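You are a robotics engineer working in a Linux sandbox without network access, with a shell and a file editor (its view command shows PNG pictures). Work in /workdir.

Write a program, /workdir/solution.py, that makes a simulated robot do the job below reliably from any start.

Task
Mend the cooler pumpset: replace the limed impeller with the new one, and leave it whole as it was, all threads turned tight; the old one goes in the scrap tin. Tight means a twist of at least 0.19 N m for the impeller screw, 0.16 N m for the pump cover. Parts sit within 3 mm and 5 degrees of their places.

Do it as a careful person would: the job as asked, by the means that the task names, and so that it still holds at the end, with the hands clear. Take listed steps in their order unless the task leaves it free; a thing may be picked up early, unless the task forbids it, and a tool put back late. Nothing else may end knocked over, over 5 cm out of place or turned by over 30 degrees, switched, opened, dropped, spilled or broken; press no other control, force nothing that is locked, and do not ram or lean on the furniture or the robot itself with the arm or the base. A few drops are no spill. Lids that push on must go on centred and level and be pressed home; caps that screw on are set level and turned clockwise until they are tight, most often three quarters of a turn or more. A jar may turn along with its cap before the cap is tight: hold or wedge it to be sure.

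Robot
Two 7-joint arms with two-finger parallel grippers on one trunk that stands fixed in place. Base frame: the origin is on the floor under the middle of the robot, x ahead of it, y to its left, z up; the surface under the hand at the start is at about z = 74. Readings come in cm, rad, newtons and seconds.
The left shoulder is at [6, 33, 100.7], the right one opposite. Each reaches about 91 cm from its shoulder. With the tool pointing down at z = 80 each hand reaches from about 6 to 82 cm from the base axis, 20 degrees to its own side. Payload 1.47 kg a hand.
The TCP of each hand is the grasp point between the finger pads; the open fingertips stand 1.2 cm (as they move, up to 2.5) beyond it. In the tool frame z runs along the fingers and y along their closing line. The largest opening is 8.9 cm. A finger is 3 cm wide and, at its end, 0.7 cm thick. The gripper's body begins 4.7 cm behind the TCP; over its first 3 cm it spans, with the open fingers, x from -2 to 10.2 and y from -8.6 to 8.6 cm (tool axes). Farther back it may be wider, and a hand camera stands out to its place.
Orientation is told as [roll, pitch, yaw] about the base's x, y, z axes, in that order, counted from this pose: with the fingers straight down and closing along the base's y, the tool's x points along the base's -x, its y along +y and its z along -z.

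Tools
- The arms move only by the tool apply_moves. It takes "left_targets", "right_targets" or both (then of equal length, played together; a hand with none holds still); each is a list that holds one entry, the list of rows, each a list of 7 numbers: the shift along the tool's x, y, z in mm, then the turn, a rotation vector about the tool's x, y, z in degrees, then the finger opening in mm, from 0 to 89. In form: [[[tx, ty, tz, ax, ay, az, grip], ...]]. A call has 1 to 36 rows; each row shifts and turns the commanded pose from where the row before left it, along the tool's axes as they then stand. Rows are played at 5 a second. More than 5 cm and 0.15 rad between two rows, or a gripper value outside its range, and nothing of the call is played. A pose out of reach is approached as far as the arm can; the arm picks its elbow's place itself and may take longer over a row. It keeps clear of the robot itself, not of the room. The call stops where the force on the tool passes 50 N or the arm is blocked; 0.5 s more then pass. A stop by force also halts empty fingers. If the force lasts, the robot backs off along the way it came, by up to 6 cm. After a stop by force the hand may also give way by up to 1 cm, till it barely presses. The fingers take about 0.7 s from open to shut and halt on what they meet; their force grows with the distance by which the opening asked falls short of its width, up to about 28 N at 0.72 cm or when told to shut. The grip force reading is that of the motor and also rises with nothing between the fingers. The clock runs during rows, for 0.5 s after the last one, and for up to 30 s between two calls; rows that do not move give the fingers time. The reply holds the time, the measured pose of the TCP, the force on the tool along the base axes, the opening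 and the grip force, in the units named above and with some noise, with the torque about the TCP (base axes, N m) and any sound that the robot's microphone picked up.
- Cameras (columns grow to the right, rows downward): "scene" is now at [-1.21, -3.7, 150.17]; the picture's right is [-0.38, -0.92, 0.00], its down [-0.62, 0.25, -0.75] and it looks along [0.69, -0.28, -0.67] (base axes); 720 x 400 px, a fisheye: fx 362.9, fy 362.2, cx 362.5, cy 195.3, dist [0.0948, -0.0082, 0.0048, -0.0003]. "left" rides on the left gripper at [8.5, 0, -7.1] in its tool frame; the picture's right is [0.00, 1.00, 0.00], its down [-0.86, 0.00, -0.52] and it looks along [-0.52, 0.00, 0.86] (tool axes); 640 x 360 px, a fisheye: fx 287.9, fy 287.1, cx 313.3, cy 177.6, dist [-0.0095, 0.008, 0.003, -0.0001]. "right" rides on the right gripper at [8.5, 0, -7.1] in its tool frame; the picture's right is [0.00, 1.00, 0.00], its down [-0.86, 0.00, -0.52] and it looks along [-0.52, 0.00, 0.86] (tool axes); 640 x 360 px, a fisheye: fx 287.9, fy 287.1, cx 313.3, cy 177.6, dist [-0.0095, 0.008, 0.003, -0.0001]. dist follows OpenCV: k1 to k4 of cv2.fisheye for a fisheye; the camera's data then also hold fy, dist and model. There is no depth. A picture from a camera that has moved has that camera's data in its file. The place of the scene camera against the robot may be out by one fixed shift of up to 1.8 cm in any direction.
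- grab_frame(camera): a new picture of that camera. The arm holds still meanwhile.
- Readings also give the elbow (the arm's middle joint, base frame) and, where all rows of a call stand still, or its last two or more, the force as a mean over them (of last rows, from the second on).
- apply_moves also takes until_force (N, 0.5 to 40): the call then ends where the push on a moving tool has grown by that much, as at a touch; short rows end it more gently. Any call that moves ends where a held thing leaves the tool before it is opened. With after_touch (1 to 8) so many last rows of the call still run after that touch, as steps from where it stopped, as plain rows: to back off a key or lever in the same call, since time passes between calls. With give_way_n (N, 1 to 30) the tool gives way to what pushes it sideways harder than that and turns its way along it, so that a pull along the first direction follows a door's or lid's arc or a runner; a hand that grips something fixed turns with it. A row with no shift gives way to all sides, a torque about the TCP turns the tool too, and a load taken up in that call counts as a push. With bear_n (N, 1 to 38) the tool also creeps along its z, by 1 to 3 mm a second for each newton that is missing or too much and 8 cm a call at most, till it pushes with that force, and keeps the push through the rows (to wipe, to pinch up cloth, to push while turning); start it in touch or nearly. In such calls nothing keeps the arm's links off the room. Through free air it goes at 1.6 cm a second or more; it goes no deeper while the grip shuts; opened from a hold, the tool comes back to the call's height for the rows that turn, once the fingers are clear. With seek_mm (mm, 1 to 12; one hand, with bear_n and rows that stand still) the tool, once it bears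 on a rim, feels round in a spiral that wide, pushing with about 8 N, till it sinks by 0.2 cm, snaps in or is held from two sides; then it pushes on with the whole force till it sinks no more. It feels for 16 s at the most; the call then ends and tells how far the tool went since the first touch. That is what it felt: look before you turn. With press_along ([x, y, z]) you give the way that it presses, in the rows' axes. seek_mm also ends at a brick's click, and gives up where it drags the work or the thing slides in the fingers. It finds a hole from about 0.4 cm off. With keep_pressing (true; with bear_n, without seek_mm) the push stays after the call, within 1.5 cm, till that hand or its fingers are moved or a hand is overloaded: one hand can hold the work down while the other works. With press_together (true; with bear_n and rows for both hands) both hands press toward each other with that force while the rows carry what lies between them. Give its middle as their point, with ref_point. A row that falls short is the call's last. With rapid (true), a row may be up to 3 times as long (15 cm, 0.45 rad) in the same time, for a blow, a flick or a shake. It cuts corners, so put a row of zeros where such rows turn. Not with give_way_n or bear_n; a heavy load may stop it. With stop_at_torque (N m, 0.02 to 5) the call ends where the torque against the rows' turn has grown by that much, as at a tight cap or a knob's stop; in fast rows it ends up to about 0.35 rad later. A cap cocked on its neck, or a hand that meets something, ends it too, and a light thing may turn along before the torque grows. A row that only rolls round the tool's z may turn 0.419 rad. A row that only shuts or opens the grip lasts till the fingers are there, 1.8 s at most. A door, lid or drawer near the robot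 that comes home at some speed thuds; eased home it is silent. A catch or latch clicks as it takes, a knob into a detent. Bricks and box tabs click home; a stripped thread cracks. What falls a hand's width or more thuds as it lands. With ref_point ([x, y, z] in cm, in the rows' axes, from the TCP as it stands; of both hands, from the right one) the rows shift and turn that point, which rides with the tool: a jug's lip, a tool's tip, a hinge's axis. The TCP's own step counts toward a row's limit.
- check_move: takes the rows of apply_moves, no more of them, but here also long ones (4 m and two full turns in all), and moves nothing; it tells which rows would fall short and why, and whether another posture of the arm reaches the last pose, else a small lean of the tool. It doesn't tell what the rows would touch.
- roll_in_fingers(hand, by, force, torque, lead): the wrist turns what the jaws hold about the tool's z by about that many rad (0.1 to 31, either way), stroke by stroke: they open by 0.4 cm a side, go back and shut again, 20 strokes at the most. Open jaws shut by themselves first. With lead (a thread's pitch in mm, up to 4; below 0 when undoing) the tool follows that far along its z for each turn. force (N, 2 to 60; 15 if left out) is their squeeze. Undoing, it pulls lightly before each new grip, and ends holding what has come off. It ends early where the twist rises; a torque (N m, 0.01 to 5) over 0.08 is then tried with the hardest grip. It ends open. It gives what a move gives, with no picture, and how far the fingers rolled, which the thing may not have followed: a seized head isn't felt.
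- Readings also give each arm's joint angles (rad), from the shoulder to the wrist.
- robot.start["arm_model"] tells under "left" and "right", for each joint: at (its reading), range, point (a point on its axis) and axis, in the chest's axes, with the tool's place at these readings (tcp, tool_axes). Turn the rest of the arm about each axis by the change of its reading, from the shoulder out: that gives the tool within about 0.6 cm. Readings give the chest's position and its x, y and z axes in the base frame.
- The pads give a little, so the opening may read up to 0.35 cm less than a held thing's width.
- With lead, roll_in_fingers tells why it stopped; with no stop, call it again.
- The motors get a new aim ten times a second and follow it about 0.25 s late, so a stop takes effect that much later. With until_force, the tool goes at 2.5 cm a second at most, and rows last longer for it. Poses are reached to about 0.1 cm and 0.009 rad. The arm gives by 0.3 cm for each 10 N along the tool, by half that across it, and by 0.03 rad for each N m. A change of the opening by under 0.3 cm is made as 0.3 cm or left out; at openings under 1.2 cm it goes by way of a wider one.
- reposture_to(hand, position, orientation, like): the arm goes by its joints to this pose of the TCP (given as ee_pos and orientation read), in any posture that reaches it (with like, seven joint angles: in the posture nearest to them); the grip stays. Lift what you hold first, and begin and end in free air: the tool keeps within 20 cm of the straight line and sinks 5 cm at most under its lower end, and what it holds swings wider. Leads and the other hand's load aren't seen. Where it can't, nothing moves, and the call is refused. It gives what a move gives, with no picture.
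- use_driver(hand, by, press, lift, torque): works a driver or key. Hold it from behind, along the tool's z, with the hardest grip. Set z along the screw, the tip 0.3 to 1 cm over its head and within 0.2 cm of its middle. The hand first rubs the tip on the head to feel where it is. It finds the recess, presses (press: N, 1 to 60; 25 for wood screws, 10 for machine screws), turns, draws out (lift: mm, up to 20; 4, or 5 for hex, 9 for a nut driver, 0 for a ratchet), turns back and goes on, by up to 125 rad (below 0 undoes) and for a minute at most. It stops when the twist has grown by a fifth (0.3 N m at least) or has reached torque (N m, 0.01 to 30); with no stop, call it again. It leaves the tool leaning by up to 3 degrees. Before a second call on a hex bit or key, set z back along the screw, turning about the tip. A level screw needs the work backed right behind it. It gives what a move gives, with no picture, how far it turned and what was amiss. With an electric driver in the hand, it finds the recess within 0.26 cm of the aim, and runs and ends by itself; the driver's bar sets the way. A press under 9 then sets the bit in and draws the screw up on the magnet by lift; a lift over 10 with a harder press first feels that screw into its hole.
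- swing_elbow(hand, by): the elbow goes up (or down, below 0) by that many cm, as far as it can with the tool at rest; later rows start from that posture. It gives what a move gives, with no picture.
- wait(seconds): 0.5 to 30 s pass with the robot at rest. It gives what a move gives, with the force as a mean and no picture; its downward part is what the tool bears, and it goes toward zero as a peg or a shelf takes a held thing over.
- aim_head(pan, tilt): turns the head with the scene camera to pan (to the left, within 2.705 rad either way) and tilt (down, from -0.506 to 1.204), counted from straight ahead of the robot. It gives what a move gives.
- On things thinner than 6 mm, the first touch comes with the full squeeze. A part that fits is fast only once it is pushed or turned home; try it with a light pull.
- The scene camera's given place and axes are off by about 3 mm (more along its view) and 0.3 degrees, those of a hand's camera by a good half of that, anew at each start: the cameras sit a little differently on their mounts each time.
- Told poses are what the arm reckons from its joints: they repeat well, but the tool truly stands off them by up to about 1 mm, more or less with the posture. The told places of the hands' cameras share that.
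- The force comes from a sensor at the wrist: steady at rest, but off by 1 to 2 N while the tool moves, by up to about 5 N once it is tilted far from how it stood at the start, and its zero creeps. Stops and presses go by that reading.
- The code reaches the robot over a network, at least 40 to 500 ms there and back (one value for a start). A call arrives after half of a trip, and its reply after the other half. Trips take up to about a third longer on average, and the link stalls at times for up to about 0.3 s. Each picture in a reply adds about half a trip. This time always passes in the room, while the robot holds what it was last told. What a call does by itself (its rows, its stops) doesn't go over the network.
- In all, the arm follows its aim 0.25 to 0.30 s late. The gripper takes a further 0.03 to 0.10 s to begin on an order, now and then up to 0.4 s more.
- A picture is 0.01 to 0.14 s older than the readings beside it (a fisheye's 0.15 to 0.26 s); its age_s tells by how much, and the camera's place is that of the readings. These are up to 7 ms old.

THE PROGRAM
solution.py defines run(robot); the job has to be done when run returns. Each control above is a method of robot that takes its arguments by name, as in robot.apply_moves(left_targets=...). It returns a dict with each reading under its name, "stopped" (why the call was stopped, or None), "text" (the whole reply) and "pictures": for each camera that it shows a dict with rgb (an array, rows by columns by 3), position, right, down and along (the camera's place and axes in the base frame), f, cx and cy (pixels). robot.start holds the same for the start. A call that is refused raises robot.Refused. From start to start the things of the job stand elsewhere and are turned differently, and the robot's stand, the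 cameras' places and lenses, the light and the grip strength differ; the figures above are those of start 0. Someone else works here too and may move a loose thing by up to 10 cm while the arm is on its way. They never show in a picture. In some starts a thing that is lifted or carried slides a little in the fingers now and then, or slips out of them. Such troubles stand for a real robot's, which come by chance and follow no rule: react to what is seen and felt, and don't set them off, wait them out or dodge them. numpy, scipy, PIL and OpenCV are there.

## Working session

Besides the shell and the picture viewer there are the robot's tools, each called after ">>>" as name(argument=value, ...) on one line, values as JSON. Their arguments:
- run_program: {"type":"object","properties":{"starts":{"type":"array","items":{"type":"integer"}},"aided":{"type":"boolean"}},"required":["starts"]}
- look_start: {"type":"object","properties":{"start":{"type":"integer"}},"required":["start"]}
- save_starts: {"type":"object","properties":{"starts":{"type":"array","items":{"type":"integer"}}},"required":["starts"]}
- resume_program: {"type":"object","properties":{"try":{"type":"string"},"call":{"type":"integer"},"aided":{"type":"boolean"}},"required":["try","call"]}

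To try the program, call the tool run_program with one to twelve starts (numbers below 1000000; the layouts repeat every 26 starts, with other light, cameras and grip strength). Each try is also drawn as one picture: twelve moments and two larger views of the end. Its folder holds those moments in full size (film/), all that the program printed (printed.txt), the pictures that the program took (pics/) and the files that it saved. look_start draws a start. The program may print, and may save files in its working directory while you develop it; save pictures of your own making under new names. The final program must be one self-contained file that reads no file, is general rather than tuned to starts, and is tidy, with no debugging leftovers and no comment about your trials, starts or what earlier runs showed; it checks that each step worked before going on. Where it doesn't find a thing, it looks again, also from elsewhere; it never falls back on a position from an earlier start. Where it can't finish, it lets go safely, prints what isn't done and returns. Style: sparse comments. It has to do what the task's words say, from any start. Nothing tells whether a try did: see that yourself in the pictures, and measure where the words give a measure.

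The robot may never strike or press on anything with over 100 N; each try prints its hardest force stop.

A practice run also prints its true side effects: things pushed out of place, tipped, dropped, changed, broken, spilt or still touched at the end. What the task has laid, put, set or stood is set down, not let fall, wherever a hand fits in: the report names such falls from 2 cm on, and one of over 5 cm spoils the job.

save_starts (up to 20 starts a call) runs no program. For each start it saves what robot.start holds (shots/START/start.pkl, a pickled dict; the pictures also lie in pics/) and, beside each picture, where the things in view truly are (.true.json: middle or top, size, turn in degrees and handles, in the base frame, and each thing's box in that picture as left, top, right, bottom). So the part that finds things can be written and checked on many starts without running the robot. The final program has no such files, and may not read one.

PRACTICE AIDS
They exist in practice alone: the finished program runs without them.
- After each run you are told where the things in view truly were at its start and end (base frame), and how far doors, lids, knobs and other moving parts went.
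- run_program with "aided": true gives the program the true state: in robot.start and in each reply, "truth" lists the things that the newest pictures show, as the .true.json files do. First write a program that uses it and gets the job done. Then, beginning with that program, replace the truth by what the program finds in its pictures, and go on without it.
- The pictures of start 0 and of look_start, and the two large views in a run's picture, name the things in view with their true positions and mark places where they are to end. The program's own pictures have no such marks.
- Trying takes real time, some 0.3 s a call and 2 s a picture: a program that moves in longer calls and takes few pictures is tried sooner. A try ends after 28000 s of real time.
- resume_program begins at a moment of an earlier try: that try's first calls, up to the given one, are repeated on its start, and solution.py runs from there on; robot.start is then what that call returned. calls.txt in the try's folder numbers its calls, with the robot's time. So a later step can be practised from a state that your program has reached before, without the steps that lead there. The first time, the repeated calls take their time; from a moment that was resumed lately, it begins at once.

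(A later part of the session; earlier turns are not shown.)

```bash
cd /workdir && cat lg.py; for s in 394 400; do grep -B9 -A1 ">> cover" runs/029_start$s/log.txt | grep -v " T " | sed 's/ J .\{28,34\} / /' | cut -c1-210; echo; done
```

```text
import sys,re
f=sys.argv[1]; L=open(f'runs/{f}/log.txt').read().split('Traceback')[0].split('\n')
a=sys.argv[2] if len(sys.argv)>2 else '-20'; n=int(sys.argv[3]) if len(sys.argv)>3 else 999
i=len(L)+int(a) if a.startswith('-') else next(k for k,l in enumerate(L) if (l.startswith(a+' ') if a.isdigit() else a in l))
for l in L[max(i,0):i+n]:
    if re.match(r'\s+T (leaflet|oil can)',l): continue
    l=re.sub(r' +',' ',l).replace("'",'').replace('stopped in row','@').replace(' (right hand)','').replace(' (left hand)','').replace('until_force','uf').replace('stubby screwdriver','drv').replace(', ',' ')
    if 'J' not in sys.argv: l=re.sub(r' J( -?\d\.\d){7}','',l)
    print(l[:260])
203 t614.1 L r14  [64.99, 4.98, 91.85] [  0.   -0.1 -55.4] F [0.4, -0.4, 0.4] Tz 0.01 w 5.54 
204 t616.8 L r10 {'stop_at_torque': 0.28} [65.0, 4.98, 91.67] [ 0.   0.  87.4] F [0.4, -0.2, 2.8] Tz 0.05 w 5.54 
205 t621.5 L r14  [65.0, 4.98, 91.64] [ -0.1  -0.1 -55.2] F [0.5, -0.4, 0.5] Tz 0.05 w 5.54 
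206 t624.2 L r10 {'stop_at_torque': 0.28} [65.0, 4.98, 91.45] [ 0.   0.  87.7] F [0.8, -0.3, 0.7] Tz 0.03 w 5.54 
207 t629.0 L r14  [64.99, 4.99, 91.38] [  0.    0.  -55.1] F [-2.9, 0.4, 1.2] Tz 0.02 w 5.61 
208 t633.9 L r35 {'stop_at_torque': 0.28} [65.01, 4.99, 91.33] [   0.1    0.  -119. ] F [-0.4, 0.3, 0.4] Tz -0.09 w 5.61 stopped in row 17 (left hand): the torque grew by the amount asked
   >> cover 714.67
209 t634.9 L r1  [65.04, 4.99, 91.39] [   0.1    0.  -118.7] F [0.3, -0.1, 0.4] Tz 0.02 w 7.19 

214 t640.4 L r14  [65.0, 5.03, 91.79] [  0.3   0.1 -55.3] F [0.7, -0.3, 0.2] Tz -0.02 w 5.6 
215 t643.0 L r10 {'stop_at_torque': 0.28} [65.04, 5.04, 91.62] [ 0.1  0.  87.3] F [0.2, 0.2, 0.1] Tz 0.02 w 5.6 
216 t647.8 L r14  [65.02, 5.04, 91.65] [  0.1  -0.1 -55.2] F [0.4, 0.2, -0.1] Tz -0.01 w 5.56 
217 t650.6 L r10 {'stop_at_torque': 0.28} [65.01, 5.02, 91.48] [ 0.1  0.  87.5] F [-0.3, 0.1, 2.3] Tz 0.0 w 5.56 
218 t655.2 L r14  [65.01, 5.02, 91.48] [  0.    0.  -55.2] F [0.1, -0.2, 0.2] Tz 0.01 w 5.56 
219 t660.6 L r35 {'stop_at_torque': 0.28} [65.03, 5.02, 91.4] [   0.     0.1 -125. ] F [0.2, 0.3, 0.0] Tz 0.05 w 5.56 stopped in row 19 (left hand): the torque grew by the amount asked
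   >> cover 721.67
220 t661.6 L r1  [65.03, 5.01, 91.4] [   0.     0.1 -125. ] F [0.1, -0.1, 0.1] Tz -0.01 w 7.17 
```

```bash
cd /workdir && python3 lg.py 029_start390 "TROUBLE" 1; grep -B16 -A12 TROUBLE runs/029_start390/log.txt | sed 's/ J \([-0-9.]* \)\{7\}/ /' | cut -c1-200
```

```text
 >> TROUBLE the fingers missed the screw
124 t361.4 R r4  [65.11, -5.06, 95.13] [-0.1 -0.1 -4.9] F [0.2, 0.0, -0.1] Tz 0.0 w 0.0 
125 t364.4 R r16 {'until_force': 2.0} [65.15, -5.06, 94.07] [-0.1 -0.1 -4.9] F [0.2, -0.3, 0.6] Tz 0.0 w 0.0 stopped in row 12 (right hand): TOUCH
126 t365.3 R r1  [65.07, -5.07, 94.62] [-0.1  0.  -4.9] F [0.2, -0.2, -0.1] Tz 0.0 w 0.0 
   >> top new impeller -0.03
   >> STEP fit_screw
   >> route right None 0 [65. -5. 95.] [44.  2. 84.] [97, 97, 97, 97, 97, 97, 97, 96, 91, 87, 86, 85, 84, 84]
127 t369.9 R r19  [43.94, 1.98, 84.22] [  -0.1    0.  -137.4] F [0.1, 0.1, 0.1] Tz 0.0 w 2.2 
128 grab_frame {'camera': 'right'}
   >> sight limed impeller [44.    2.03 74.  ] 0.8
129 t371.2 R r2  [43.95, 1.98, 80.93] [  -0.1   -0.1 -137.4] F [0.4, 0.0, 0.2] Tz 0.0 w 2.2 
130 t372.9 R r5 {'until_force': 3.0} [43.98, 1.96, 79.49] [  -0.1   -0.1 -137.3] F [0.2, 0.1, -0.1] Tz 0.0 w 2.2 
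131 t376.6 R r10  [44.0, 1.92, 79.68] [  0.1   0.1 -47. ] F [0.1, 0.0, -0.2] Tz 0.0 w 1.41 
132 t378.5 R r8 {'until_force': 2.0} [44.0, 1.96, 79.36] [  0.1   0.1 -47.1] F [0.1, -0.2, -0.1] Tz 0.0 w 1.52 stopped in row 6 (right hand): TOUCH
        T impeller screw [43.9, 2.0, 76.6] tilt 0 yaw -35.0 rel [ 0.09 -0.05  2.76]
133 t379.6 R r2  [44.0, 1.96, 79.37] [  0.1   0.1 -47.1] F [0.1, -0.3, -0.1] Tz 0.0 w 1.18 
        T impeller screw [43.8, 1.9, 76.6] tilt 3 yaw -35.0 rel [ 0.09 -0.19  2.77]
   >> TROUBLE the fingers missed the screw
134 t380.9 R r1  [44.0, 1.96, 79.36] [  0.1   0.1 -47.1] F [0.1, -0.4, 0.0] Tz 0.0 w 2.74 
        T impeller screw [43.8, 1.9, 76.5] tilt 0 yaw -35.0 rel [ 0.09 -0.19  2.86]
   >> STEP fit_screw
   >> route right None 0 [44.  2. 79.] [44.  2. 84.] [84, 84, 84, 84, 84, 84, 84]
135 t383.9 R r11  [43.98, 2.01, 84.17] [   0.     0.1 -137.3] F [0.1, -0.1, 0.1] Tz 0.0 w 2.24 
136 grab_frame {'camera': 'right'}
   >> sight limed impeller [44.    2.03 74.  ] 0.8
137 t385.3 R r2  [43.94, 2.03, 80.84] [   0.     0.1 -137.3] F [0.0, -0.3, 0.0] Tz 0.01 w 2.24 
138 t387.0 R r5 {'until_force': 3.0} [43.95, 1.94, 79.55] [   0.     0.1 -137.4] F [0.5, -0.1, -0.1] Tz -0.01 w 2.24 
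139 t390.7 R r10  [44.01, 2.02, 79.61] [  0.    0.  -47.6] F [0.1, -0.2, 0.1] Tz 0.0 w 1.37 
        T impeller screw [43.9, 2.0, 76.5] tilt 0 yaw -36.0 rel [ 0.06 -0.09  3.11]
140 t392.7 R r8 {'until_force': 2.0} [43.97, 1.95, 79.36] [  0.    0.  -47.6] F [0.1, 0.0, 0.2] Tz 0.0 w 1.48 stopped in row 7 (right hand): TOUCH
```

```bash
cd /workdir && for f in runs/029_start*/log.txt; do grep -B3 -A3 ">> cover" $f | grep -v "route\|>> top\|>> cover" | grep -v " T \(leaf\|oil\|stub\|scrap\|limed\|pump str\|new\|imp\)" | sed 's/ J \([-0-9.]* \)\{7\}/ /' | cut -c1-175 | tail -4; echo; done | head -64; ls runs | sed 's/_start.*//' | uniq | tr '\n' ' '
```

```text
        T pump cover [65.0, -5.0, 90.6] tilt 0 yaw 101.0 rel [ 0.09 -0.06  0.72]
217 t629.7 R r1  [65.09, -5.07, 91.32] [  0.1   0.  -68.4] F [0.4, 0.2, -0.2] Tz -0.01 w 7.11 
218 t632.2 R r5  [65.07, -5.04, 95.91] [  0.1   0.  -68.4] F [0.1, 0.3, 0.1] Tz -0.01 w 0.0 
219 t635.1 R r16 {'until_force': 2.0} [65.11, -5.05, 94.91] [  0.1   0.  -68.4] F [0.5, 0.3, 0.6] Tz -0.03 w 0.0 stopped in row 11 (right hand): TOUCH

        T pump cover [65.0, -10.0, 90.6] tilt 0 yaw 96.0 rel [-0.09  0.02  0.81]
212 t587.9 R r1  [64.94, -9.94, 91.41] [  0.   -0.2 -72.2] F [0.0, -0.2, -0.4] Tz 0.0 w 7.04 
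213 t590.4 R r5  [64.89, -9.98, 95.99] [  0.   -0.2 -72.2] F [-0.2, -0.2, -0.6] Tz 0.01 w 0.0 
214 t593.2 R r16 {'until_force': 2.0} [64.93, -9.95, 94.96] [  0.   -0.2 -72.2] F [-0.2, -0.3, 0.6] Tz 0.01 w 0.0 stopped in row 11 (right hand): TOUCH

        T pump cover [65.0, 0.0, 90.6] tilt 0 yaw 58.0 rel [-0.1   0.    0.76]
226 t673.3 R r1  [64.95, 0.09, 91.36] [ -0.2   0.2 -64.1] F [-0.3, -0.2, 0.1] Tz 0.01 w 7.15 
227 t676.0 R r5  [64.96, 0.12, 95.9] [ -0.2   0.2 -64.1] F [-0.2, 0.0, -0.3] Tz 0.01 w 0.0 
228 t678.9 R r15 {'until_force': 2.0} [65.0, 0.09, 94.95] [ -0.2   0.1 -64.1] F [-0.1, -0.3, 0.3] Tz 0.0 w 0.0 stopped in row 10 (right hand): TOUCH

        T pump cover [65.0, -5.0, 90.6] tilt 0 yaw -114.0 rel [-0.1   0.02  0.59]
249 t783.5 R r1  [64.94, -4.92, 91.19] [  0.1  -0.2 -67.6] F [0.3, -0.2, 1.6] Tz -0.01 w 7.2 
250 t786.1 R r5  [64.94, -4.92, 95.76] [  0.1  -0.2 -67.6] F [0.0, -0.5, 1.4] Tz -0.02 w 0.0 
251 t789.0 R r15 {'until_force': 2.0} [64.95, -4.91, 94.77] [  0.   -0.1 -67.6] F [-0.1, -0.5, 2.1] Tz -0.01 w 0.0 stopped in row 11 (right hand): TOUCH

        T pump cover [65.0, 5.0, 90.6] tilt 0 yaw 171.0 rel [ 0.   -0.01  0.73]
209 t634.9 L r1  [65.04, 4.99, 91.39] [   0.1    0.  -118.7] F [0.3, -0.1, 0.4] Tz 0.02 w 7.19 
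210 t637.5 L r5  [65.01, 5.0, 95.88] [   0.     0.  -118.7] F [0.5, -0.2, 0.7] Tz 0.0 w 0.0 
211 t640.1 L r15 {'until_force': 2.0} [65.02, 4.96, 94.95] [   0.     0.  -118.7] F [0.2, -0.1, 1.4] Tz 0.01 w 0.0 stopped in row 10 (left hand): TOUCH

        T pump cover [65.0, -5.0, 90.6] tilt 0 yaw 96.0 rel [ 0.03 -0.03  0.78]
223 t814.9 R r1  [65.05, -5.02, 91.38] [  0.3   0.2 -67.4] F [0.3, -0.6, 0.2] Tz 0.0 w 7.17 
224 t817.6 R r5  [65.02, -4.99, 95.96] [  0.4   0.3 -67.4] F [0.5, -0.6, 0.4] Tz 0.0 w 0.0 
225 t820.4 R r15 {'until_force': 2.0} [65.05, -4.98, 95.0] [  0.3   0.3 -67.4] F [-0.2, -0.8, 1.0] Tz 0.0 w 0.0 stopped in row 10 (right hand): TOUCH

        T pump cover [65.0, -10.0, 90.6] tilt 0 yaw -113.0 rel [-0.04 -0.03  0.66]
214 t689.8 R r1  [65.02, -9.91, 91.29] [  0.   -0.2 -71.5] F [0.1, -0.1, -0.3] Tz 0.01 w 7.21 
215 t692.7 R r5  [64.98, -9.94, 95.83] [  0.   -0.2 -71.5] F [0.0, 0.0, -0.2] Tz 0.0 w 0.0 
216 t695.6 R r15 {'until_force': 2.0} [65.02, -9.92, 94.94] [  0.   -0.2 -71.5] F [-0.1, 0.1, 0.5] Tz 0.0 w 0.0 stopped in row 10 (right hand): TOUCH

        T pump cover [65.0, -10.0, 90.6] tilt 0 yaw 96.0 rel [ 0.1  -0.03  0.85]
217 t660.5 R r1  [65.06, -10.09, 91.44] [  0.1   0.  -72.5] F [0.4, 0.7, 0.5] Tz 0.0 w 7.03 
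218 t663.2 R r5  [65.05, -10.04, 95.97] [  0.1   0.  -72.5] F [0.4, 0.6, 0.5] Tz -0.01 w 0.0 
219 t665.9 R r15 {'until_force': 2.0} [65.05, -10.03, 95.01] [  0.1   0.  -72.5] F [0.1, 0.6, 1.0] Tz 0.0 w 0.0 stopped in row 10 (right hand): TOUCH

        T pump cover [65.0, -5.0, 90.6] tilt 0 yaw 95.0 rel [0.05 0.03 0.83]
264 t712.9 R r1  [64.99, -5.06, 91.43] [  0.3  -0.1 -68.2] F [0.3, -0.3, 0.1] Tz 0.01 w 7.16 
265 t715.4 R r5  [64.95, -5.02, 95.97] [  0.3  -0.1 -68.2] F [0.2, -0.3, -0.2] Tz 0.0 w 0.0 
266 t718.2 R r16 {'until_force': 2.0} [64.93, -5.0, 94.97] [  0.3  -0.1 -68.2] F [0.4, -0.5, 0.4] Tz 0.0 w 0.0 stopped in row 11 (right hand): TOUCH

        T pump cover [65.0, 0.0, 90.6] tilt 0 yaw -130.0 rel [ 0.05 -0.01  0.78]
210 t630.5 R r1  [65.04, -0.04, 91.39] [  0.2   0.  -64.2] F [-0.1, -0.7, -0.6] Tz 0.0 w 7.2 
211 t633.2 R r5  [64.99, -0.02, 95.92] [  0.2   0.1 -64.2] F [0.0, -0.9, -1.0] Tz 0.01 w 0.0 
212 t636.1 R r15 {'until_force': 2.0} [65.0, -0.0, 94.94] [  0.2   0.  -64.2] F [-0.1, -0.9, -0.2] Tz 0.01 w 0.0 stopped in row 11 (right hand): TOUCH

        T pump cover [65.0, 5.0, 90.6] tilt 0 yaw 90.0 rel [-0.04 -0.01  0.8 ]
220 t661.6 L r1  [65.03, 5.01, 91.4] [   0.     0.1 -125. ] F [0.1, -0.1, 0.1] Tz -0.01 w 7.17 
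221 t664.1 L r5  [64.98, 5.01, 95.92] [   0.     0.1 -125. ] F [0.1, 0.1, 0.0] Tz -0.01 w 0.0 
222 t666.6 L r15 {'until_force': 2.0} [65.02, 5.01, 94.95] [  -0.1    0.1 -125. ] F [0.1, 0.3, 0.4] Tz 0.0 w 0.0 stopped in row 10 (left hand): TOUCH

        T pump cover [65.0, -10.0, 90.6] tilt 0 yaw 111.0 rel [-0.01  0.02  0.69]
287 t860.3 R r1  [64.99, -9.99, 91.3] [  0.1  -0.2 -73.3] F [0.3, -0.6, 0.1] Tz 0.01 w 7.2 
288 t862.8 R r5  [64.94, -9.96, 95.88] [  0.1  -0.2 -73.3] F [-0.3, -0.9, 0.1] Tz 0.02 w 0.0 
289 t865.4 R r15 {'until_force': 2.0} [64.96, -9.94, 94.91] [  0.1  -0.1 -73.3] F [-0.2, -0.4, 0.7] Tz 0.02 w 0.0 stopped in row 10 (right hand): TOUCH

003 004 005 006 007 008 009 010 011 012 013 014 015 016 017 018 019 020 021 022 023 024 026 027 028 029 
```

```bash
cd /workdir && for r in runs/00[1-9]_* runs/01[0-4]_*; do n=$(cat $r/log.txt $r/printed.txt 2>/dev/null | grep -c "stop_at_torque"); [ $n -gt 0 ] && echo $r $n; done | head -30
```

```text
(no output)
```

```bash
cd /workdir && grep -l "torque grew" runs/*/*.txt | head -40; for f in $(grep -l "torque grew" runs/00*/*.txt runs/01[0-5]*/*.txt| head -8); do echo == $f; grep -A5 "torque grew" $f | tail -14 | cut -c1-200; done
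```

```text
runs/019_start0/log.txt
runs/019_start12/log.txt
runs/019_start8/log.txt
runs/019_start9/log.txt
runs/021_start260/log.txt
runs/021_start262/log.txt
runs/021_start268/log.txt
runs/021_start273/log.txt
runs/021_start276/log.txt
runs/021_start277/log.txt
runs/021_start279/log.txt
runs/021_start281/log.txt
runs/023_start345/log.txt
runs/029_start390/log.txt
runs/029_start391/log.txt
runs/029_start392/log.txt
runs/029_start393/log.txt
runs/029_start394/log.txt
runs/029_start395/log.txt
runs/029_start396/log.txt
runs/029_start397/log.txt
runs/029_start398/log.txt
runs/029_start399/log.txt
runs/029_start400/log.txt
runs/029_start401/log.txt
```

```bash
cd /workdir && for r in runs/0{03,04,05,06,07,08,09,10,11,12,13,14,15,16,17,18}_*; do echo "$r $(ls $r | tr '\n' ' ') $(wc -l < $r/printed.txt)"; done | cut -c1-160 | head -50; grep -l "stop_at_torque" runs/00*/solution.py runs/01*/solution.py | tr '\n' ' '
```

```text
runs/003_start0 calls.txt film.png printed.txt solution.py  38
runs/004_start0 calls.txt film.png printed.txt solution.py  90
runs/005_start0 calls.txt film.png printed.txt solution.py  47
runs/006_start0 calls.txt film.png printed.txt solution.py  17
runs/007_start0 calls.txt film.png printed.txt solution.py  31
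runs/008_start0 calls.txt film.png printed.txt solution.py  29
runs/009_start0 calls.txt film.png printed.txt solution.py  31
runs/010_start0 calls.txt film.png printed.txt solution.py  27
runs/011_start0 calls.txt film.png printed.txt solution.py  42
runs/012_start0 calls.txt film.png printed.txt solution.py  46
runs/013_start0 calls.txt film.png printed.txt solution.py  47
runs/014_start0 calls.txt film.png printed.txt solution.py  45
runs/015_start0 calls.txt film.png printed.txt solution.py  31
runs/016_start0 calls.txt film.png printed.txt solution.py  19
runs/017_start1 calls.txt film.png printed.txt solution.py  116
runs/017_start4 calls.txt film.png printed.txt solution.py  94
runs/018_start0 calls.txt film.png printed.txt solution.py  101
runs/018_start10 calls.txt film.png printed.txt solution.py  124
runs/018_start12 calls.txt film.png printed.txt solution.py  121
runs/018_start13 calls.txt film.png printed.txt solution.py  120
runs/018_start16 calls.txt film.png printed.txt solution.py  134
runs/018_start17 calls.txt film.png printed.txt solution.py  97
runs/018_start19 calls.txt film.png printed.txt solution.py  101
runs/018_start2 calls.txt film.png printed.txt solution.py  132
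runs/018_start21 calls.txt film.png printed.txt solution.py  143
runs/018_start4 calls.txt film.png printed.txt solution.py  135
runs/018_start8 calls.txt film.png printed.txt solution.py  121
runs/018_start9 calls.txt film.png printed.txt solution.py  138
runs/017_start1/solution.py runs/017_start4/solution.py runs/018_start0/solution.py runs/018_start10/solution.py runs/018_start12/solution.py runs/018_start13/solution.py runs/018_start16/solution.py runs/018_start17/solution.py runs/018_start19/solution.py runs/018_start2/solution.py runs/018_start21/solution.py runs/018_start4/solution.py runs/018_start8/solution.py runs/018_start9/solution.py runs/019_start0/solution.py runs/019_start12/solution.py runs/019_start13/solution.py runs/019_start16/solution.py runs/019_start17/solution.py runs/019_start19/solution.py runs/019_start21/solution.py runs/019_start23/solution.py runs/019_start4/solution.py runs/019_start6/solution.py runs/019_start8/solution.py runs/019_start9/solution.py 
```

```bash
cd /workdir && for r in 011 012 013 014 015 016; do echo == $r; grep -i -n "cover" runs/${r}_start0/printed.txt | head -3 | cut -c1-120; done; echo; cut -c1-170 runs/015_start0/printed.txt | head -34; cut -c1-170 runs/016_start0/printed.txt | head -20
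```

```text
== 011
== 012
== 013
5:   T pump cover [64.9, -5.0, 96.1] [5.6, 5.6, 3.8] -104.0 0 [94.2, 98.0]
7:   T pump cover [65.0, -5.0, 91.2] [5.6, 5.6, 3.8] -104.0 0 [89.3, 93.1]
26:   T pump cover [65.0, -5.0, 91.0] [5.6, 5.6, 3.8] -14.0 0 [89.1, 92.9]
== 014
== 015
== 016
3:[('new impeller', [43.8, -19.0, 75.4]), ('impeller screw', [65.0, -5.0, 91.4]), ('pump cover', [52.1, -26.0, 75.9]), (
6:[('new impeller', [43.8, -19.0, 75.4], -116.0), ('impeller screw', [65.0, -5.0, 91.4], 82.0), ('pump cover', [52.1, -2

1 push 10 t 1034.3 [65.06, -4.97, 96.34] [ 0.   -0.17  0.  ] F [-3.0, -1.0, 9.5] T [-0.15, 0.11, 0.02] w 2.8 28.3 stop None
   X ["right joints allow a turn about the tool's z of: [6.109, -0.175]"] {}
2 push 16 t 1036.6 [65.11, -5.0, 96.35] [ 0.11 -0.4   0.  ] F [-5.2, -1.8, 15.6] T [-0.17, 0.13, 0.02] w 2.8 27.5 stop None
   X ["right joints allow a turn about the tool's z of: [6.109, -0.175]"] {}
3 push 20 t 1038.9 [65.15, -5.0, 96.33] [ 0.17 -0.69  0.11] F [-4.6, -1.5, 19.2] T [-0.14, 0.11, 0.01] w 2.8 27.8 stop None
   X ["right joints allow a turn about the tool's z of: [6.109, -0.175]"] {}
4 push 24 t 1041.2 [65.16, -4.96, 96.28] [ 0.29 -0.86  0.11] F [-5.7, -1.7, 24.1] T [-0.18, 0.11, 0.01] w 2.8 27.6 stop None
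   X ["right joints allow a turn about the tool's z of: [6.109, -0.175]"] {}
5 push 28 t 1043.5 [65.03, -5.01, 96.11] [ 0.29 -0.8   0.  ] F [-11.9, -4.2, 27.4] T [-0.18, 0.19, -0.01] w 2.8 27.8 stop None
   X ["right joints allow a turn about the tool's z of: [6.109, -0.175]", 'heard: snap'] {'heard': 'snap'}
6 push 32 t 1045.7 [65.09, -5.0, 95.94] [ 0.29 -1.09  0.11] F [-12.4, -4.9, 31.9] T [-0.26, 0.24, -0.02] w 2.8 28.2 stop None
   X ["right joints allow a turn about the tool's z of: [6.109, -0.175]"] {}
7 push 36 t 1048.0 [65.09, -5.0, 95.92] [ 0.4 -1.2  0. ] F [-13.9, -5.3, 35.6] T [-0.3, 0.31, -0.04] w 2.8 27.6 stop None
   X ["right joints allow a turn about the tool's z of: [6.109, -0.175]"] {}
   T pump strainer [65.0, -5.0, 91.3] [6.9, 6.9, 7.6] -89.0 0 [87.5, 95.1]
9 rest t 1049.3 [65.09, -5.0, 95.92] [ 0.4 -1.2  0. ] F [-13.5, -5.3, 35.6] T [-0.29, 0.31, -0.02] w 2.8 28.1 stop None
10 pull t 1050.6 [65.09, -5.0, 95.92] [ 0.29 -1.32  0.  ] F [-12.2, -4.8, 33.5] T [-0.28, 0.37, -0.01] w 2.8 27.6 stop None
11 pull t 1051.9 [65.09, -5.0, 95.92] [ 0.29 -1.32  0.  ] F [-11.0, -4.3, 30.8] T [-0.25, 0.29, -0.01] w 2.8 28.1 stop None
12 pull t 1053.2 [65.09, -5.0, 95.92] [ 0.29 -1.2   0.  ] F [-10.3, -3.9, 28.4] T [-0.23, 0.24, -0.01] w 2.8 27.8 stop None
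13 pull t 1054.4 [65.1, -5.0, 95.92] [ 0.29 -1.2   0.  ] F [-9.5, -3.6, 25.7] T [-0.21, 0.18, 0.0] w 2.8 28.3 stop None
14 pull t 1055.7 [65.1, -5.0, 95.92] [ 0.29 -1.2   0.  ] F [-8.4, -3.3, 23.1] T [-0.17, 0.15, 0.0] w 2.8 28.4 stop None
15 pull t 1057.0 [65.1, -5.0, 95.92] [ 0.29 -1.09  0.  ] F [-7.8, -3.1, 20.7] T [-0.16, 0.1, 0.0] w 2.8 28.4 stop None
16 pull t 1058.3 [65.1, -5.0, 95.92] [ 0.29 -1.09  0.  ] F [-6.8, -2.8, 18.0] T [-0.13, 0.08, 0.01] w 2.8 28.3 stop None
17 pull t 1059.5 [65.11, -5.0, 95.92] [ 0.29 -1.03  0.  ] F [-5.8, -2.5, 15.6] T [-0.08, 0.06, 0.02] w 2.8 28.5 stop None
18 pull t 1060.8 [65.11, -5.0, 95.92] [ 0.29 -0.92  0.  ] F [-4.9, -2.2, 13.1] T [-0.04, 0.03, 0.03] w 2.8 28.3 stop None
19 pull t 1062.1 [65.11, -5.0, 95.92] [ 0.29 -0.92  0.  ] F [-4.0, -1.8, 10.5] T [-0.04, -0.01, 0.04] w 2.8 28.4 stop None
20 pull t 1063.3 [65.11, -5.0, 95.92] [ 0.29 -0.8   0.  ] F [-3.0, -1.5, 8.0] T [0.0, -0.05, 0.04] w 2.8 28.0 stop None
21 pull t 1064.6 [65.12, -5.0, 95.92] [ 0.29 -0.57  0.  ] F [-1.6, -0.9, 5.6] T [0.03, -0.09, 0.04] w 2.8 27.6 stop None
22 pull t 1065.9 [65.12, -5.0, 95.92] [ 0.17 -0.52  0.  ] F [-0.5, -0.4, 3.2] T [0.04, -0.12, 0.04] w 2.8 27.8 stop None
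23 pull t 1067.2 [65.12, -5.0, 95.92] [ 0.17 -0.52  0.  ] F [1.8, -0.6, 1.3] T [0.07, -0.18, 0.02] w 2.8 28.1 stop None
   T pump strainer [65.0, -5.0, 91.3] [6.9, 6.9, 7.6] -89.0 0 [87.5, 95.1]
2  t 296.6 [64.09, -5.35, 99.85] [ 3.5  -6.99  0.23] F [0.3, 0.9, -0.8] T [-0.14, 0.06, -0.01] w 3.12 27.5 stop None
4  t 298.4 [64.13, -5.43, 99.8] [ 3.32 -7.51 -0.29] F [0.3, 1.0, -0.8] T [-0.16, 0.05, -0.02] w 3.12 27.7 stop None
[('new impeller', [43.8, -19.0, 75.4]), ('impeller screw', [65.0, -5.0, 91.4]), ('pump cover', [52.1, -26.0, 75.9]), ('pump strainer', [50.0, -35.0, 77.8]), ('limed impel
5 drv t 333.4 [63.96, -5.38, 99.19] [  5.39  -6.47 -15.13] F [0.3, 1.0, -0.7] T [-0.18, 0.07, -0.02] w 3.12 28.3 stop None
   X ['turned: -2.985'] {'turned': -2.985}
[('new impeller', [43.8, -19.0, 75.4], -116.0), ('impeller screw', [65.0, -5.0, 91.4], 82.0), ('pump cover', [52.1, -26.0, 75.9], -104.0), ('pump strainer', [50.0, -35.0,
   T impeller screw [65.0, -5.0, 91.4] [1.6, 1.6, 1.6] 82.0 0 [90.6, 92.2]
   T limed impeller [65.0, -5.0, 90.3] [3.7, 3.7, 2.8] -90.0 0 [88.9, 91.7]
   T stubby screwdriver [64.5, -4.9, 96.9] [9.5, 3.6, 3.3] 44.0 77 [91.7, 102.1]
7 drv t 359.0 [64.03, -5.42, 99.26] [ -5.39   6.7  158.88] F [-0.4, 1.5, -1.2] T [-0.2, 0.07, -0.02] w 3.12 27.8 stop None
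   X ['turned: -6.248'] {'turned': -6.248}
   T impeller screw [65.0, -5.0, 91.5] [1.6, 1.6, 1.6] 77.0 0 [90.7, 92.3]
   T limed impeller [65.0, -5.0, 90.3] [3.7, 3.7, 2.8] -90.0 0 [88.9, 91.7]
   T stubby screwdriver [64.2, -5.6, 96.9] [9.5, 3.6, 3.3] -32.0 89 [92.0, 101.8]
9 drv t 405.7 [64.14, -5.35, 99.01] [   4.18    8.19 -126.62] F [0.8, 2.0, -0.6] T [-0.18, 0.04, -0.02] w 3.08 27.5 stop the twist has grown
   X ['turned: 11.345', 'stopped: the twist has grown'] {'turned': 11.345}
   T impeller screw [65.0, -5.0, 91.4] [1.6, 1.6, 1.6] -119.0 0 [90.6, 92.2]
   T limed impeller [65.0, -5.0, 90.3] [3.7, 3.7, 2.8] -90.0 0 [88.9, 91.7]
   T stubby screwdriver [64.7, -5.4, 96.7] [9.5, 3.6, 3.3] -4.0 80 [91.6, 101.9]
```

```bash
cd /workdir && cut -c1-150 runs/013_start0/printed.txt | sed -n 22,48p;  cut -c1-150 runs/014_start0/printed.txt | head -30; for f in runs/029_start39[024]/log.txt runs/029_start400/log.txt; do grep "T pump cover\|stop_at_torque': 0.28" $f | tail -9 | sed 's/ J \([-0-9.]* \)\{7\}/ /' | cut -c1-150; echo; done
```

```text
33 turn t 941.8 [64.98, -4.98, 94.0] [6.0000e-02 1.1000e-01 1.3499e+02] F [-4.7, -2.8, 3.7] T [-0.08, -0.01, 0.05] w 2.93 27.4 stop None
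34 turn t 943.1 [64.99, -4.98, 93.99] [1.1000e-01 1.1000e-01 1.2009e+02] F [-5.4, -3.0, 5.1] T [-0.09, 0.03, 0.05] w 2.93 27.9 stop None
35 turn t 944.4 [64.99, -4.98, 93.97] [  0.11   0.11 104.91] F [-4.8, -3.2, 3.5] T [-0.07, -0.01, 0.04] w 2.93 27.6 stop None
36 turn t 945.6 [65.0, -4.98, 93.96] [ 0.    0.11 90.13] F [-5.2, -3.1, 4.7] T [-0.08, 0.04, 0.04] w 2.93 27.6 stop None
   T pump cover [65.0, -5.0, 91.0] [5.6, 5.6, 3.8] -14.0 0 [89.1, 92.9]
40  t 952.1 [65.05, -4.97, 93.56] [-0.11  0.11 -0.11] F [-1.5, -2.2, -0.2] T [-0.09, -0.05, 0.01] w 2.93 27.4 stop None
41 roll t 971.4 [64.98, -4.99, 93.3] [-1.7000e-01  0.0000e+00 -1.7979e+02] F [-0.9, 0.1, -0.9] T [-0.03, -0.11, 0.01] w 4.4 0.1 stop None
   X ['fingers rolled: 6.283', 'strokes: 3'] {'fingers rolled': 6.283, 'strokes': 3}
   T pump cover [65.0, -5.0, 90.7] [5.6, 5.6, 3.8] -14.0 0 [88.8, 92.6]
43 roll t 986.6 [64.99, -5.03, 93.24] [-0.23 -0.29 88.81] F [-0.8, 0.3, -1.0] T [-0.05, -0.09, 0.02] w 4.44 0.1 stop the twist at the wrist rose to th
   X ['fingers rolled: 1.414', 'strokes: 3', 'stopped: the twist at the wrist rose to the torque asked for'] {'fingers rolled': 1.414, 'strokes': 3}
   T pump cover [65.0, -5.0, 90.6] [5.6, 5.6, 3.8] -104.0 0 [88.7, 92.5]
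[0.574, 0.691, -0.211, 1.175, 0.143, 1.285, 1.962]
46 turn t 989.2 [65.0, -4.98, 93.24] [-0.17 -0.29 86.75] F [-0.1, 0.9, -0.8] T [-0.02, -0.09, 0.56] w 2.93 27.6 stop None
47 turn t 990.5 [64.99, -5.06, 93.24] [-0.11 -0.29 83.31] F [-1.2, -0.3, -0.5] T [-0.05, -0.05, 0.38] w 2.95 27.8 stop None
48 turn t 991.8 [64.99, -5.04, 93.24] [-0.11 -0.23 80.39] F [-0.5, 0.5, -0.7] T [-0.05, -0.08, 0.43] w 3.0 27.2 stop None
49 turn t 993.1 [64.99, -5.03, 93.24] [-0.11 -0.29 77.41] F [-0.4, 0.2, -0.8] T [0.0, -0.07, 0.37] w 3.0 28.2 stop None
50 turn t 994.4 [65.0, -4.99, 93.24] [-0.11 -0.29 74.2 ] F [0.2, 0.7, -0.9] T [0.01, -0.06, 0.28] w 3.0 27.5 stop None
51 turn t 995.6 [65.0, -5.01, 93.24] [ 0.   -0.29 71.22] F [-0.9, -0.1, -0.6] T [-0.01, -0.07, 0.29] w 3.0 27.5 stop None
52 turn t 996.9 [64.99, -5.04, 93.24] [ 0.   -0.29 68.01] F [-1.0, 0.3, -0.8] T [-0.04, -0.09, 0.22] w 2.95 27.8 stop None
53 turn t 998.2 [64.99, -5.04, 93.24] [ 0.   -0.29 65.2 ] F [-1.1, -0.1, -0.7] T [-0.02, -0.07, 0.14] w 2.95 27.7 stop None
54 turn t 999.5 [65.0, -5.0, 93.24] [ 0.   -0.29 62.4 ] F [0.2, 0.7, -0.8] T [-0.03, -0.11, 0.43] w 2.93 27.8 stop None
55 turn t 1000.7 [65.02, -4.98, 93.24] [ 0.   -0.34 59.53] F [0.8, 1.1, -0.7] T [0.0, -0.07, 0.52] w 2.93 28.2 stop None
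56 turn t 1002.0 [64.99, -5.04, 93.24] [ 0.   -0.4  56.61] F [-0.6, 0.2, -0.7] T [0.01, -0.08, 0.52] w 2.93 27.9 stop None
57 turn t 1003.3 [64.98, -5.04, 93.24] [ 0.   -0.4  53.51] F [-0.7, 0.2, -0.6] T [-0.05, -0.08, 0.43] w 2.95 27.9 stop None
   T pump cover [65.0, -5.0, 90.6] [5.6, 5.6, 3.8] -104.0 0 [88.7, 92.5]
[0.169, 0.726, 0.497, 1.009, -0.323, 1.464, -2.255]
7 grip t 1017.8 [49.97, -35.17, 82.73] [-0.23 -0.11  0.  ] F [-0.7, 0.2, -0.5] T [-0.04, -0.07, 0.01] w 2.8 28.2 stop None
   T pump strainer [65.1, -5.0, 98.1] [6.9, 6.9, 7.6] -89.0 0 [94.3, 101.9]
12 on t 1031.8 [65.0, -4.97, 96.38] [0. 0. 0.] F [-0.5, 0.2, -0.4] T [-0.03, -0.07, 0.01] w 2.8 28.3 stop stopped in row 28 (right hand): the force on
   T pump strainer [65.0, -5.0, 91.4] [6.9, 6.9, 7.6] -89.0 0 [87.6, 95.2]
14 push t 1033.3 [65.01, -4.96, 96.37] [0. 0. 0.] F [-0.5, 0.3, 1.3] T [-0.06, -0.09, 0.02] w 2.8 27.8 stop None
   X ["right joints allow a turn about the tool's z of: [6.109, -0.175]"] {}
15 push t 1034.6 [65.01, -4.97, 96.37] [0. 0. 0.] F [-0.7, 0.1, 3.0] T [-0.05, -0.05, 0.01] w 2.8 27.4 stop None
   X ["right joints allow a turn about the tool's z of: [6.109, -0.175]"] {}
16 push t 1035.9 [65.02, -4.97, 96.37] [0. 0. 0.] F [-0.9, 0.2, 4.2] T [-0.08, -0.03, 0.01] w 2.8 27.7 stop None
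   X ["right joints allow a turn about the tool's z of: [6.109, -0.175]"] {}
17 push t 1037.2 [65.04, -4.97, 96.36] [ 0.   -0.11  0.  ] F [-1.3, -0.2, 5.4] T [-0.08, 0.0, 0.01] w 2.8 28.1 stop None
   X ["right joints allow a turn about the tool's z of: [6.109, -0.175]"] {}
18 push t 1038.4 [65.04, -4.97, 96.36] [ 0.   -0.11  0.  ] F [-1.7, -0.2, 6.7] T [-0.1, 0.04, 0.01] w 2.8 27.9 stop None
   X ["right joints allow a turn about the tool's z of: [6.109, -0.175]"] {}
19 push t 1039.7 [65.05, -4.97, 96.36] [ 0.   -0.11  0.  ] F [-2.2, -0.4, 8.0] T [-0.1, 0.06, 0.01] w 2.8 27.7 stop None
   X ["right joints allow a turn about the tool's z of: [6.109, -0.175]"] {}
20 push t 1041.0 [65.05, -4.98, 96.36] [ 0.   -0.11  0.  ] F [-2.5, -0.5, 9.3] T [-0.12, 0.09, 0.01] w 2.8 28.0 stop None
   X ["right joints allow a turn about the tool's z of: [6.109, -0.175]"] {}
21 push t 1042.2 [65.05, -4.97, 96.36] [ 0.   -0.11  0.  ] F [-3.1, -0.7, 10.6] T [-0.13, 0.09, 0.01] w 2.8 27.8 stop None
   X ["right joints allow a turn about the tool's z of: [6.109, -0.175]"] {}
22 push t 1043.5 [65.05, -4.97, 96.37] [ 0.   -0.17  0.  ] F [-3.5, -0.8, 11.8] T [-0.15, 0.1, 0.01] w 2.8 28.0 stop None
   X ["right joints allow a turn about the tool's z of: [6.109, -0.175]"] {}
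23 push t 1044.8 [65.03, -4.96, 96.37] [ 0.   -0.29  0.  ] F [-2.8, -1.2, 12.7] T [-0.15, 0.08, 0.02] w 2.8 28.0 stop None
   X ["right joints allow a turn about the tool's z of: [6.109, -0.175]"] {}
24 push t 1046.1 [65.06, -4.96, 96.36] [ 0.   -0.29  0.  ] F [-4.4, -1.4, 14.1] T [-0.16, 0.1, 0.02] w 2.8 27.8 stop None
   X ["right joints allow a turn about the tool's z of: [6.109, -0.175]"] {}
25 push t 1047.4 [65.05, -4.96, 96.36] [ 0.  -0.4  0. ] F [-4.0, -1.5, 15.3] T [-0.2, 0.09, 0.01] w 2.8 27.9 stop None
   X ["right joints allow a turn about the tool's z of: [6.109, -0.175]"] {}
   T pump strainer [65.1, -5.0, 91.4] [6.9, 6.9, 7.6] -89.0 0 [87.6, 95.2]
        T pump cover [65.0, -5.0, 91.2] tilt 0 yaw 97.0 rel [0.16 0.06 0.78]
210 t604.3 R r10 {'stop_at_torque': 0.28} [65.07, -5.04, 91.83] [ -0.1   0.  138.5] F [-2.2, 0.9, -0.2] Tz 0.01 w 5.47 
        T pump cover [65.0, -5.0, 91.0] tilt 0 yaw -120.0 rel [-0.08  0.02  0.83]
212 t611.6 R r10 {'stop_at_torque': 0.28} [65.06, -5.01, 91.67] [  0.   -0.2 138.4] F [-2.1, 1.1, 2.0] Tz 0.03 w 5.59 
        T pump cover [65.0, -5.0, 90.8] tilt 0 yaw 23.0 rel [-0.05  0.03  0.87]
214 t619.0 R r10 {'stop_at_torque': 0.28} [65.1, -5.05, 91.39] [  0.    0.  138.2] F [0.3, 0.0, 0.4] Tz 0.03 w 5.55 
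        T pump cover [65.0, -5.0, 90.7] tilt 0 yaw 166.0 rel [-0.11  0.03  0.69]
216 t628.6 R r35 {'stop_at_torque': 0.28} [65.09, -5.06, 91.32] [  0.1   0.  -68.6] F [0.4, 0.5, -0.3] Tz -0.28 w 5.51 stopped in row 17 (right hand):
        T pump cover [65.0, -5.0, 90.6] tilt 0 yaw 101.0 rel [ 0.09 -0.06  0.72]

        T pump cover [65.0, 0.0, 91.2] tilt 0 yaw 53.0 rel [-0.03 -0.06  0.77]
219 t646.7 R r10 {'stop_at_torque': 0.28} [64.98, 0.04, 91.81] [  0.    0.1 142.4] F [-0.1, -0.2, -0.3] Tz 0.04 w 5.52 
        T pump cover [65.0, 0.0, 91.0] tilt 0 yaw -164.0 rel [0.04 0.02 0.81]
221 t654.3 R r10 {'stop_at_torque': 0.28} [64.98, 0.04, 91.76] [  0.   -0.1 142.3] F [0.6, 0.2, 2.4] Tz 0.01 w 5.57 
        T pump cover [65.0, 0.0, 90.8] tilt 0 yaw -21.0 rel [0.04 0.02 0.96]
223 t661.8 R r10 {'stop_at_torque': 0.28} [64.99, 0.03, 91.49] [  0.2   0.1 142.1] F [0.8, 0.0, 2.5] Tz 0.05 w 5.59 
        T pump cover [65.0, 0.0, 90.7] tilt 0 yaw 122.0 rel [0.02 0.01 0.79]
225 t671.9 R r35 {'stop_at_torque': 0.28} [64.96, 0.09, 91.36] [ -0.2   0.2 -64.7] F [-0.3, 0.5, -0.1] Tz -0.18 w 5.57 stopped in row 17 (right hand):
        T pump cover [65.0, 0.0, 90.6] tilt 0 yaw 58.0 rel [-0.1   0.    0.76]

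        T pump cover [65.0, 5.0, 91.2] tilt 0 yaw 166.0 rel [-0.01 -0.    0.93]
202 t609.0 L r10 {'stop_at_torque': 0.28} [64.99, 4.96, 91.96] [ 0.   0.1 87.6] F [1.6, -3.0, 0.2] Tz 0.03 w 5.61 
        T pump cover [65.0, 5.0, 91.0] tilt 0 yaw -51.0 rel [-0.04 -0.01  0.96]
204 t616.8 L r10 {'stop_at_torque': 0.28} [65.0, 4.98, 91.67] [ 0.   0.  87.4] F [0.4, -0.2, 2.8] Tz 0.05 w 5.54 
        T pump cover [65.0, 5.0, 90.8] tilt 0 yaw 92.0 rel [-0.02  0.    0.87]
206 t624.2 L r10 {'stop_at_torque': 0.28} [65.0, 4.98, 91.45] [ 0.   0.  87.7] F [0.8, -0.3, 0.7] Tz 0.03 w 5.54 
        T pump cover [65.0, 5.0, 90.7] tilt 0 yaw -125.0 rel [-0.02  0.    0.75]
208 t633.9 L r35 {'stop_at_torque': 0.28} [65.01, 4.99, 91.33] [   0.1    0.  -119. ] F [-0.4, 0.3, 0.4] Tz -0.09 w 5.61 stopped in row 17 (left hand)
        T pump cover [65.0, 5.0, 90.6] tilt 0 yaw 171.0 rel [ 0.   -0.01  0.73]

        T pump cover [65.0, 5.0, 91.2] tilt 0 yaw 91.0 rel [-0.25 -0.03  0.78]
213 t635.2 L r10 {'stop_at_torque': 0.28} [65.02, 4.83, 91.79] [-0.1  0.5 87.1] F [8.3, -7.3, -3.2] Tz -0.02 w 5.56 
        T pump cover [65.0, 5.0, 91.0] tilt 0 yaw -126.0 rel [-0.18  0.03  0.79]
215 t643.0 L r10 {'stop_at_torque': 0.28} [65.04, 5.04, 91.62] [ 0.1  0.  87.3] F [0.2, 0.2, 0.1] Tz 0.02 w 5.6 
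        T pump cover [65.0, 5.0, 90.8] tilt 0 yaw 16.0 rel [0.04 0.04 0.82]
217 t650.6 L r10 {'stop_at_torque': 0.28} [65.01, 5.02, 91.48] [ 0.1  0.  87.5] F [-0.3, 0.1, 2.3] Tz 0.0 w 5.56 
        T pump cover [65.0, 5.0, 90.7] tilt 0 yaw 159.0 rel [0.02 0.01 0.78]
219 t660.6 L r35 {'stop_at_torque': 0.28} [65.03, 5.02, 91.4] [   0.     0.1 -125. ] F [0.2, 0.3, 0.0] Tz 0.05 w 5.56 stopped in row 19 (left hand): t
        T pump cover [65.0, 5.0, 90.6] tilt 0 yaw 90.0 rel [-0.04 -0.01  0.8 ]
```

```bash
cd /workdir && show(){ grep -B$2 -A$3 "TROUBLE.*$4" runs/$1/log.txt | grep -v " T \(leaf\|oil\)" | sed 's/ J \([-0-9.]* \)\{7\}/ /; s/stopped in row/@/; s/ (right hand)//; s/ (left hand)//; s/until_force/uf/; s/  */ /g' | cut -c1-190; }; declare -f show > show.sh; show 029_start392 12 14 missed; echo; show 029_start393 14 8 "strainer does"
```

```text
 T stubby screwdriver [68.7, -26.9, 79.5] tilt 83 yaw 179.0 
 >> STEP fit_cover
 >> plan cover 1.8 Pose(p=array([ 58. , -28. , 76.7]), yaw=np.float64(-339.50767544287254), tilt=array([-0., 0., 0.]))
 >> route right None 0 [ 69. -27. 88.] [ 58. -28. 84.] [89, 89, 89, 89, 89, 88, 88, 88, 88, 88, 88, 88, 88, 88, 88, 88]
193 t589.5 R r21 [57.98, -28.02, 83.93] [ 0.1 0.1 20.4] F [-0.2, 0.1, -0.1] Tz 0.01 w 7.73 
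194 grab_frame {'camera': 'right'}
 >> sight cover [ 57.9 -28.1 74. ] 1.0
195 t591.2 R r2 [57.91, -28.12, 81.31] [ 0.1 0. 20.5] F [-0.2, -0.1, -0.1] Tz 0.01 w 7.73 
 T pump cover [52.2, -26.6, 75.9] tilt 0 yaw -29.0 
196 t594.1 R r10 {'uf': 5.0} [57.89, -28.1, 76.74] [ 0.1 0.1 20.5] F [0.0, 0.0, -0.1] Tz 0.02 w 7.73 
197 t595.7 R r1 [57.88, -28.11, 76.74] [ 0.1 0.1 20.5] F [-0.1, 0.0, -0.1] Tz 0.02 w 0.0 
198 t596.9 R r1 [57.88, -28.11, 76.74] [ 0.1 0.1 20.5] F [-0.1, 0.0, -0.1] Tz 0.02 w 1.61 
 >> TROUBLE the fingers missed the cover
 >> route right None 0 [ 58. -28. 77.] [ 55. -30. 86.] [83, 84, 85, 85]
199 t600.0 R r8 [54.74, -29.65, 85.54] [ 0.1 0. 25.5] F [-0.1, 0.1, -0.4] Tz 0.01 w 8.83 
200 grab_frame {'camera': 'right'}
 >> route right None 0 [ 55. -30. 86.] [ 59. -31. 86.] [85, 85, 85, 85, 85, 87, 87]
201 t603.4 R r11 [58.87, -31.47, 85.57] [ 0.1 0. 105.5] F [-0.1, 0.2, -0.1] Tz 0.0 w 8.83 
202 grab_frame {'camera': 'right'}
 >> route right None 0 [ 59. -31. 86.] [ 61. -28. 86.] [89, 89, 89, 89, 89, 89, 89]
203 t607.1 R r12 [61.34, -27.75, 85.52] [ 0.3 0.1 -174.5] F [-0.1, 0.0, -0.2] Tz 0.0 w 8.83 
204 grab_frame {'camera': 'right'}
 >> find cover [ 57.88 -28.11 75.44] [ 52.21 -26.59 74. ] [0. 0. 1.] 0.85
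 >> route right None 0 [ 61. -28. 86.] [ 54. -23. 86.] [85, 85, 85, 85, 85, 85, 85]
205 t612.2 R r9 [53.47, -23.39, 85.47] [ 0.3 -0.2 -112.2] F [-0.1, 0.0, -0.1] Tz 0.02 w 8.83 
206 grab_frame {'camera': 'right'}
 >> route right None 0 [ 54. -23. 86.] [ 56. -27. 86.] [85, 85, 85, 85, 85, 85, 85]

257 t797.8 R r1 [50.02, -8.08, 82.63] [ 0.2 -0.1 -135. ] F [0.1, -0.4, 1.8] Tz -0.01 w 2.81 
258 t800.9 R r8 [50.07, -8.13, 82.66] [ 0.3 0. -45.3] F [-0.1, -0.4, 1.3] Tz -0.01 w 2.81 
 T pump strainer [50.1, -8.1, 77.8] tilt 0 yaw -131.0 rel [0. 0.02 4.86]
 >> route right strainer 0 [50. -8. 83.] [ 65. -5. 101.] [92, 92, 98, 103, 103, 103, 103, 103, 103, 103, 103, 103]
259 t806.0 R r22 [64.93, -4.98, 101.5] [ 0.2 0. -4.7] F [0.0, -0.3, 1.0] Tz -0.01 w 2.81 
 T pump strainer [64.9, -5.0, 96.7] tilt 0 yaw -90.0 rel [ 0.03 -0.04 4.8 ]
260 t810.6 R r21 {'uf': 2.5} [64.96, -4.99, 96.25] [ 0.2 0.1 -4.7] F [0.2, -0.5, 1.8] Tz -0.01 w 2.81 @ 20: TOUCH
 T pump strainer [65.0, -5.0, 91.5] tilt 1 yaw -90.0 rel [-0.05 -0.03 4.75]
261 t811.8 R r6 {'uf': 2.5} [64.95, -4.99, 96.24] [ 0.2 0.1 -4.7] F [0.2, -0.3, 1.9] Tz -0.01 w 2.81 @ 3: TOUCH
 T pump strainer [64.9, -5.0, 91.5] tilt 1 yaw -90.0 rel [ 0.04 -0.03 4.74]
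 >> insert strainer 0.26
262 t829.1 R r3 {'bear_n': 5, 'seek_mm': 4} [65.29, -5.19, 96.29] [ 0.4 -0.5 -5.3] F [-1.2, 0.4, 6.4] Tz -0.01 w 2.76 the right tool went since the first touch: [0.32, -0.22, 0.07]
 T pump strainer [65.2, -5.1, 91.5] tilt 3 yaw -88.0 rel [0.14 0.05 4.79]
 >> seek 0.31
 >> TROUBLE the strainer does not go into its place
 >> route right strainer 2 [65. -5. 96.] [ 56. -46. 86.] [111, 111, 111, 111, 111, 111, 111, 109, 103, 96, 90, 87, 87, 87, 87, 87, 87, 87, 87, 87, 87, 87]
263 t837.3 R r36 [55.9, -46.24, 86.5] [ -0.5 -0.3 -89.8] F [0.2, -0.5, 0.9] Tz 0.0 w 2.76 
 T pump strainer [55.9, -46.1, 81.7] tilt 3 yaw -173.0 rel [0.16 0.04 4.8 ]
264 t838.4 R r2 [55.84, -46.24, 85.56] [ -0.5 -0.2 -89.8] F [0.2, -0.6, 0.9] Tz 0.0 w 2.76 
 T pump strainer [55.9, -46.1, 80.7] tilt 3 yaw -173.0 rel [0.16 0.1 4.86]
265 t841.3 R r15 {'uf': 2.5} [55.93, -46.17, 82.78] [ -0.5 -0.3 -89.8] F [0.1, -0.9, 1.3] Tz -0.01 w 2.76 @ 11: TOUCH
 T pump strainer [55.9, -46.1, 77.9] tilt 2 yaw -173.0 rel [0.09 0.01 4.88]
 >> put strainer [ 56. -46. 74.] 0.13
```

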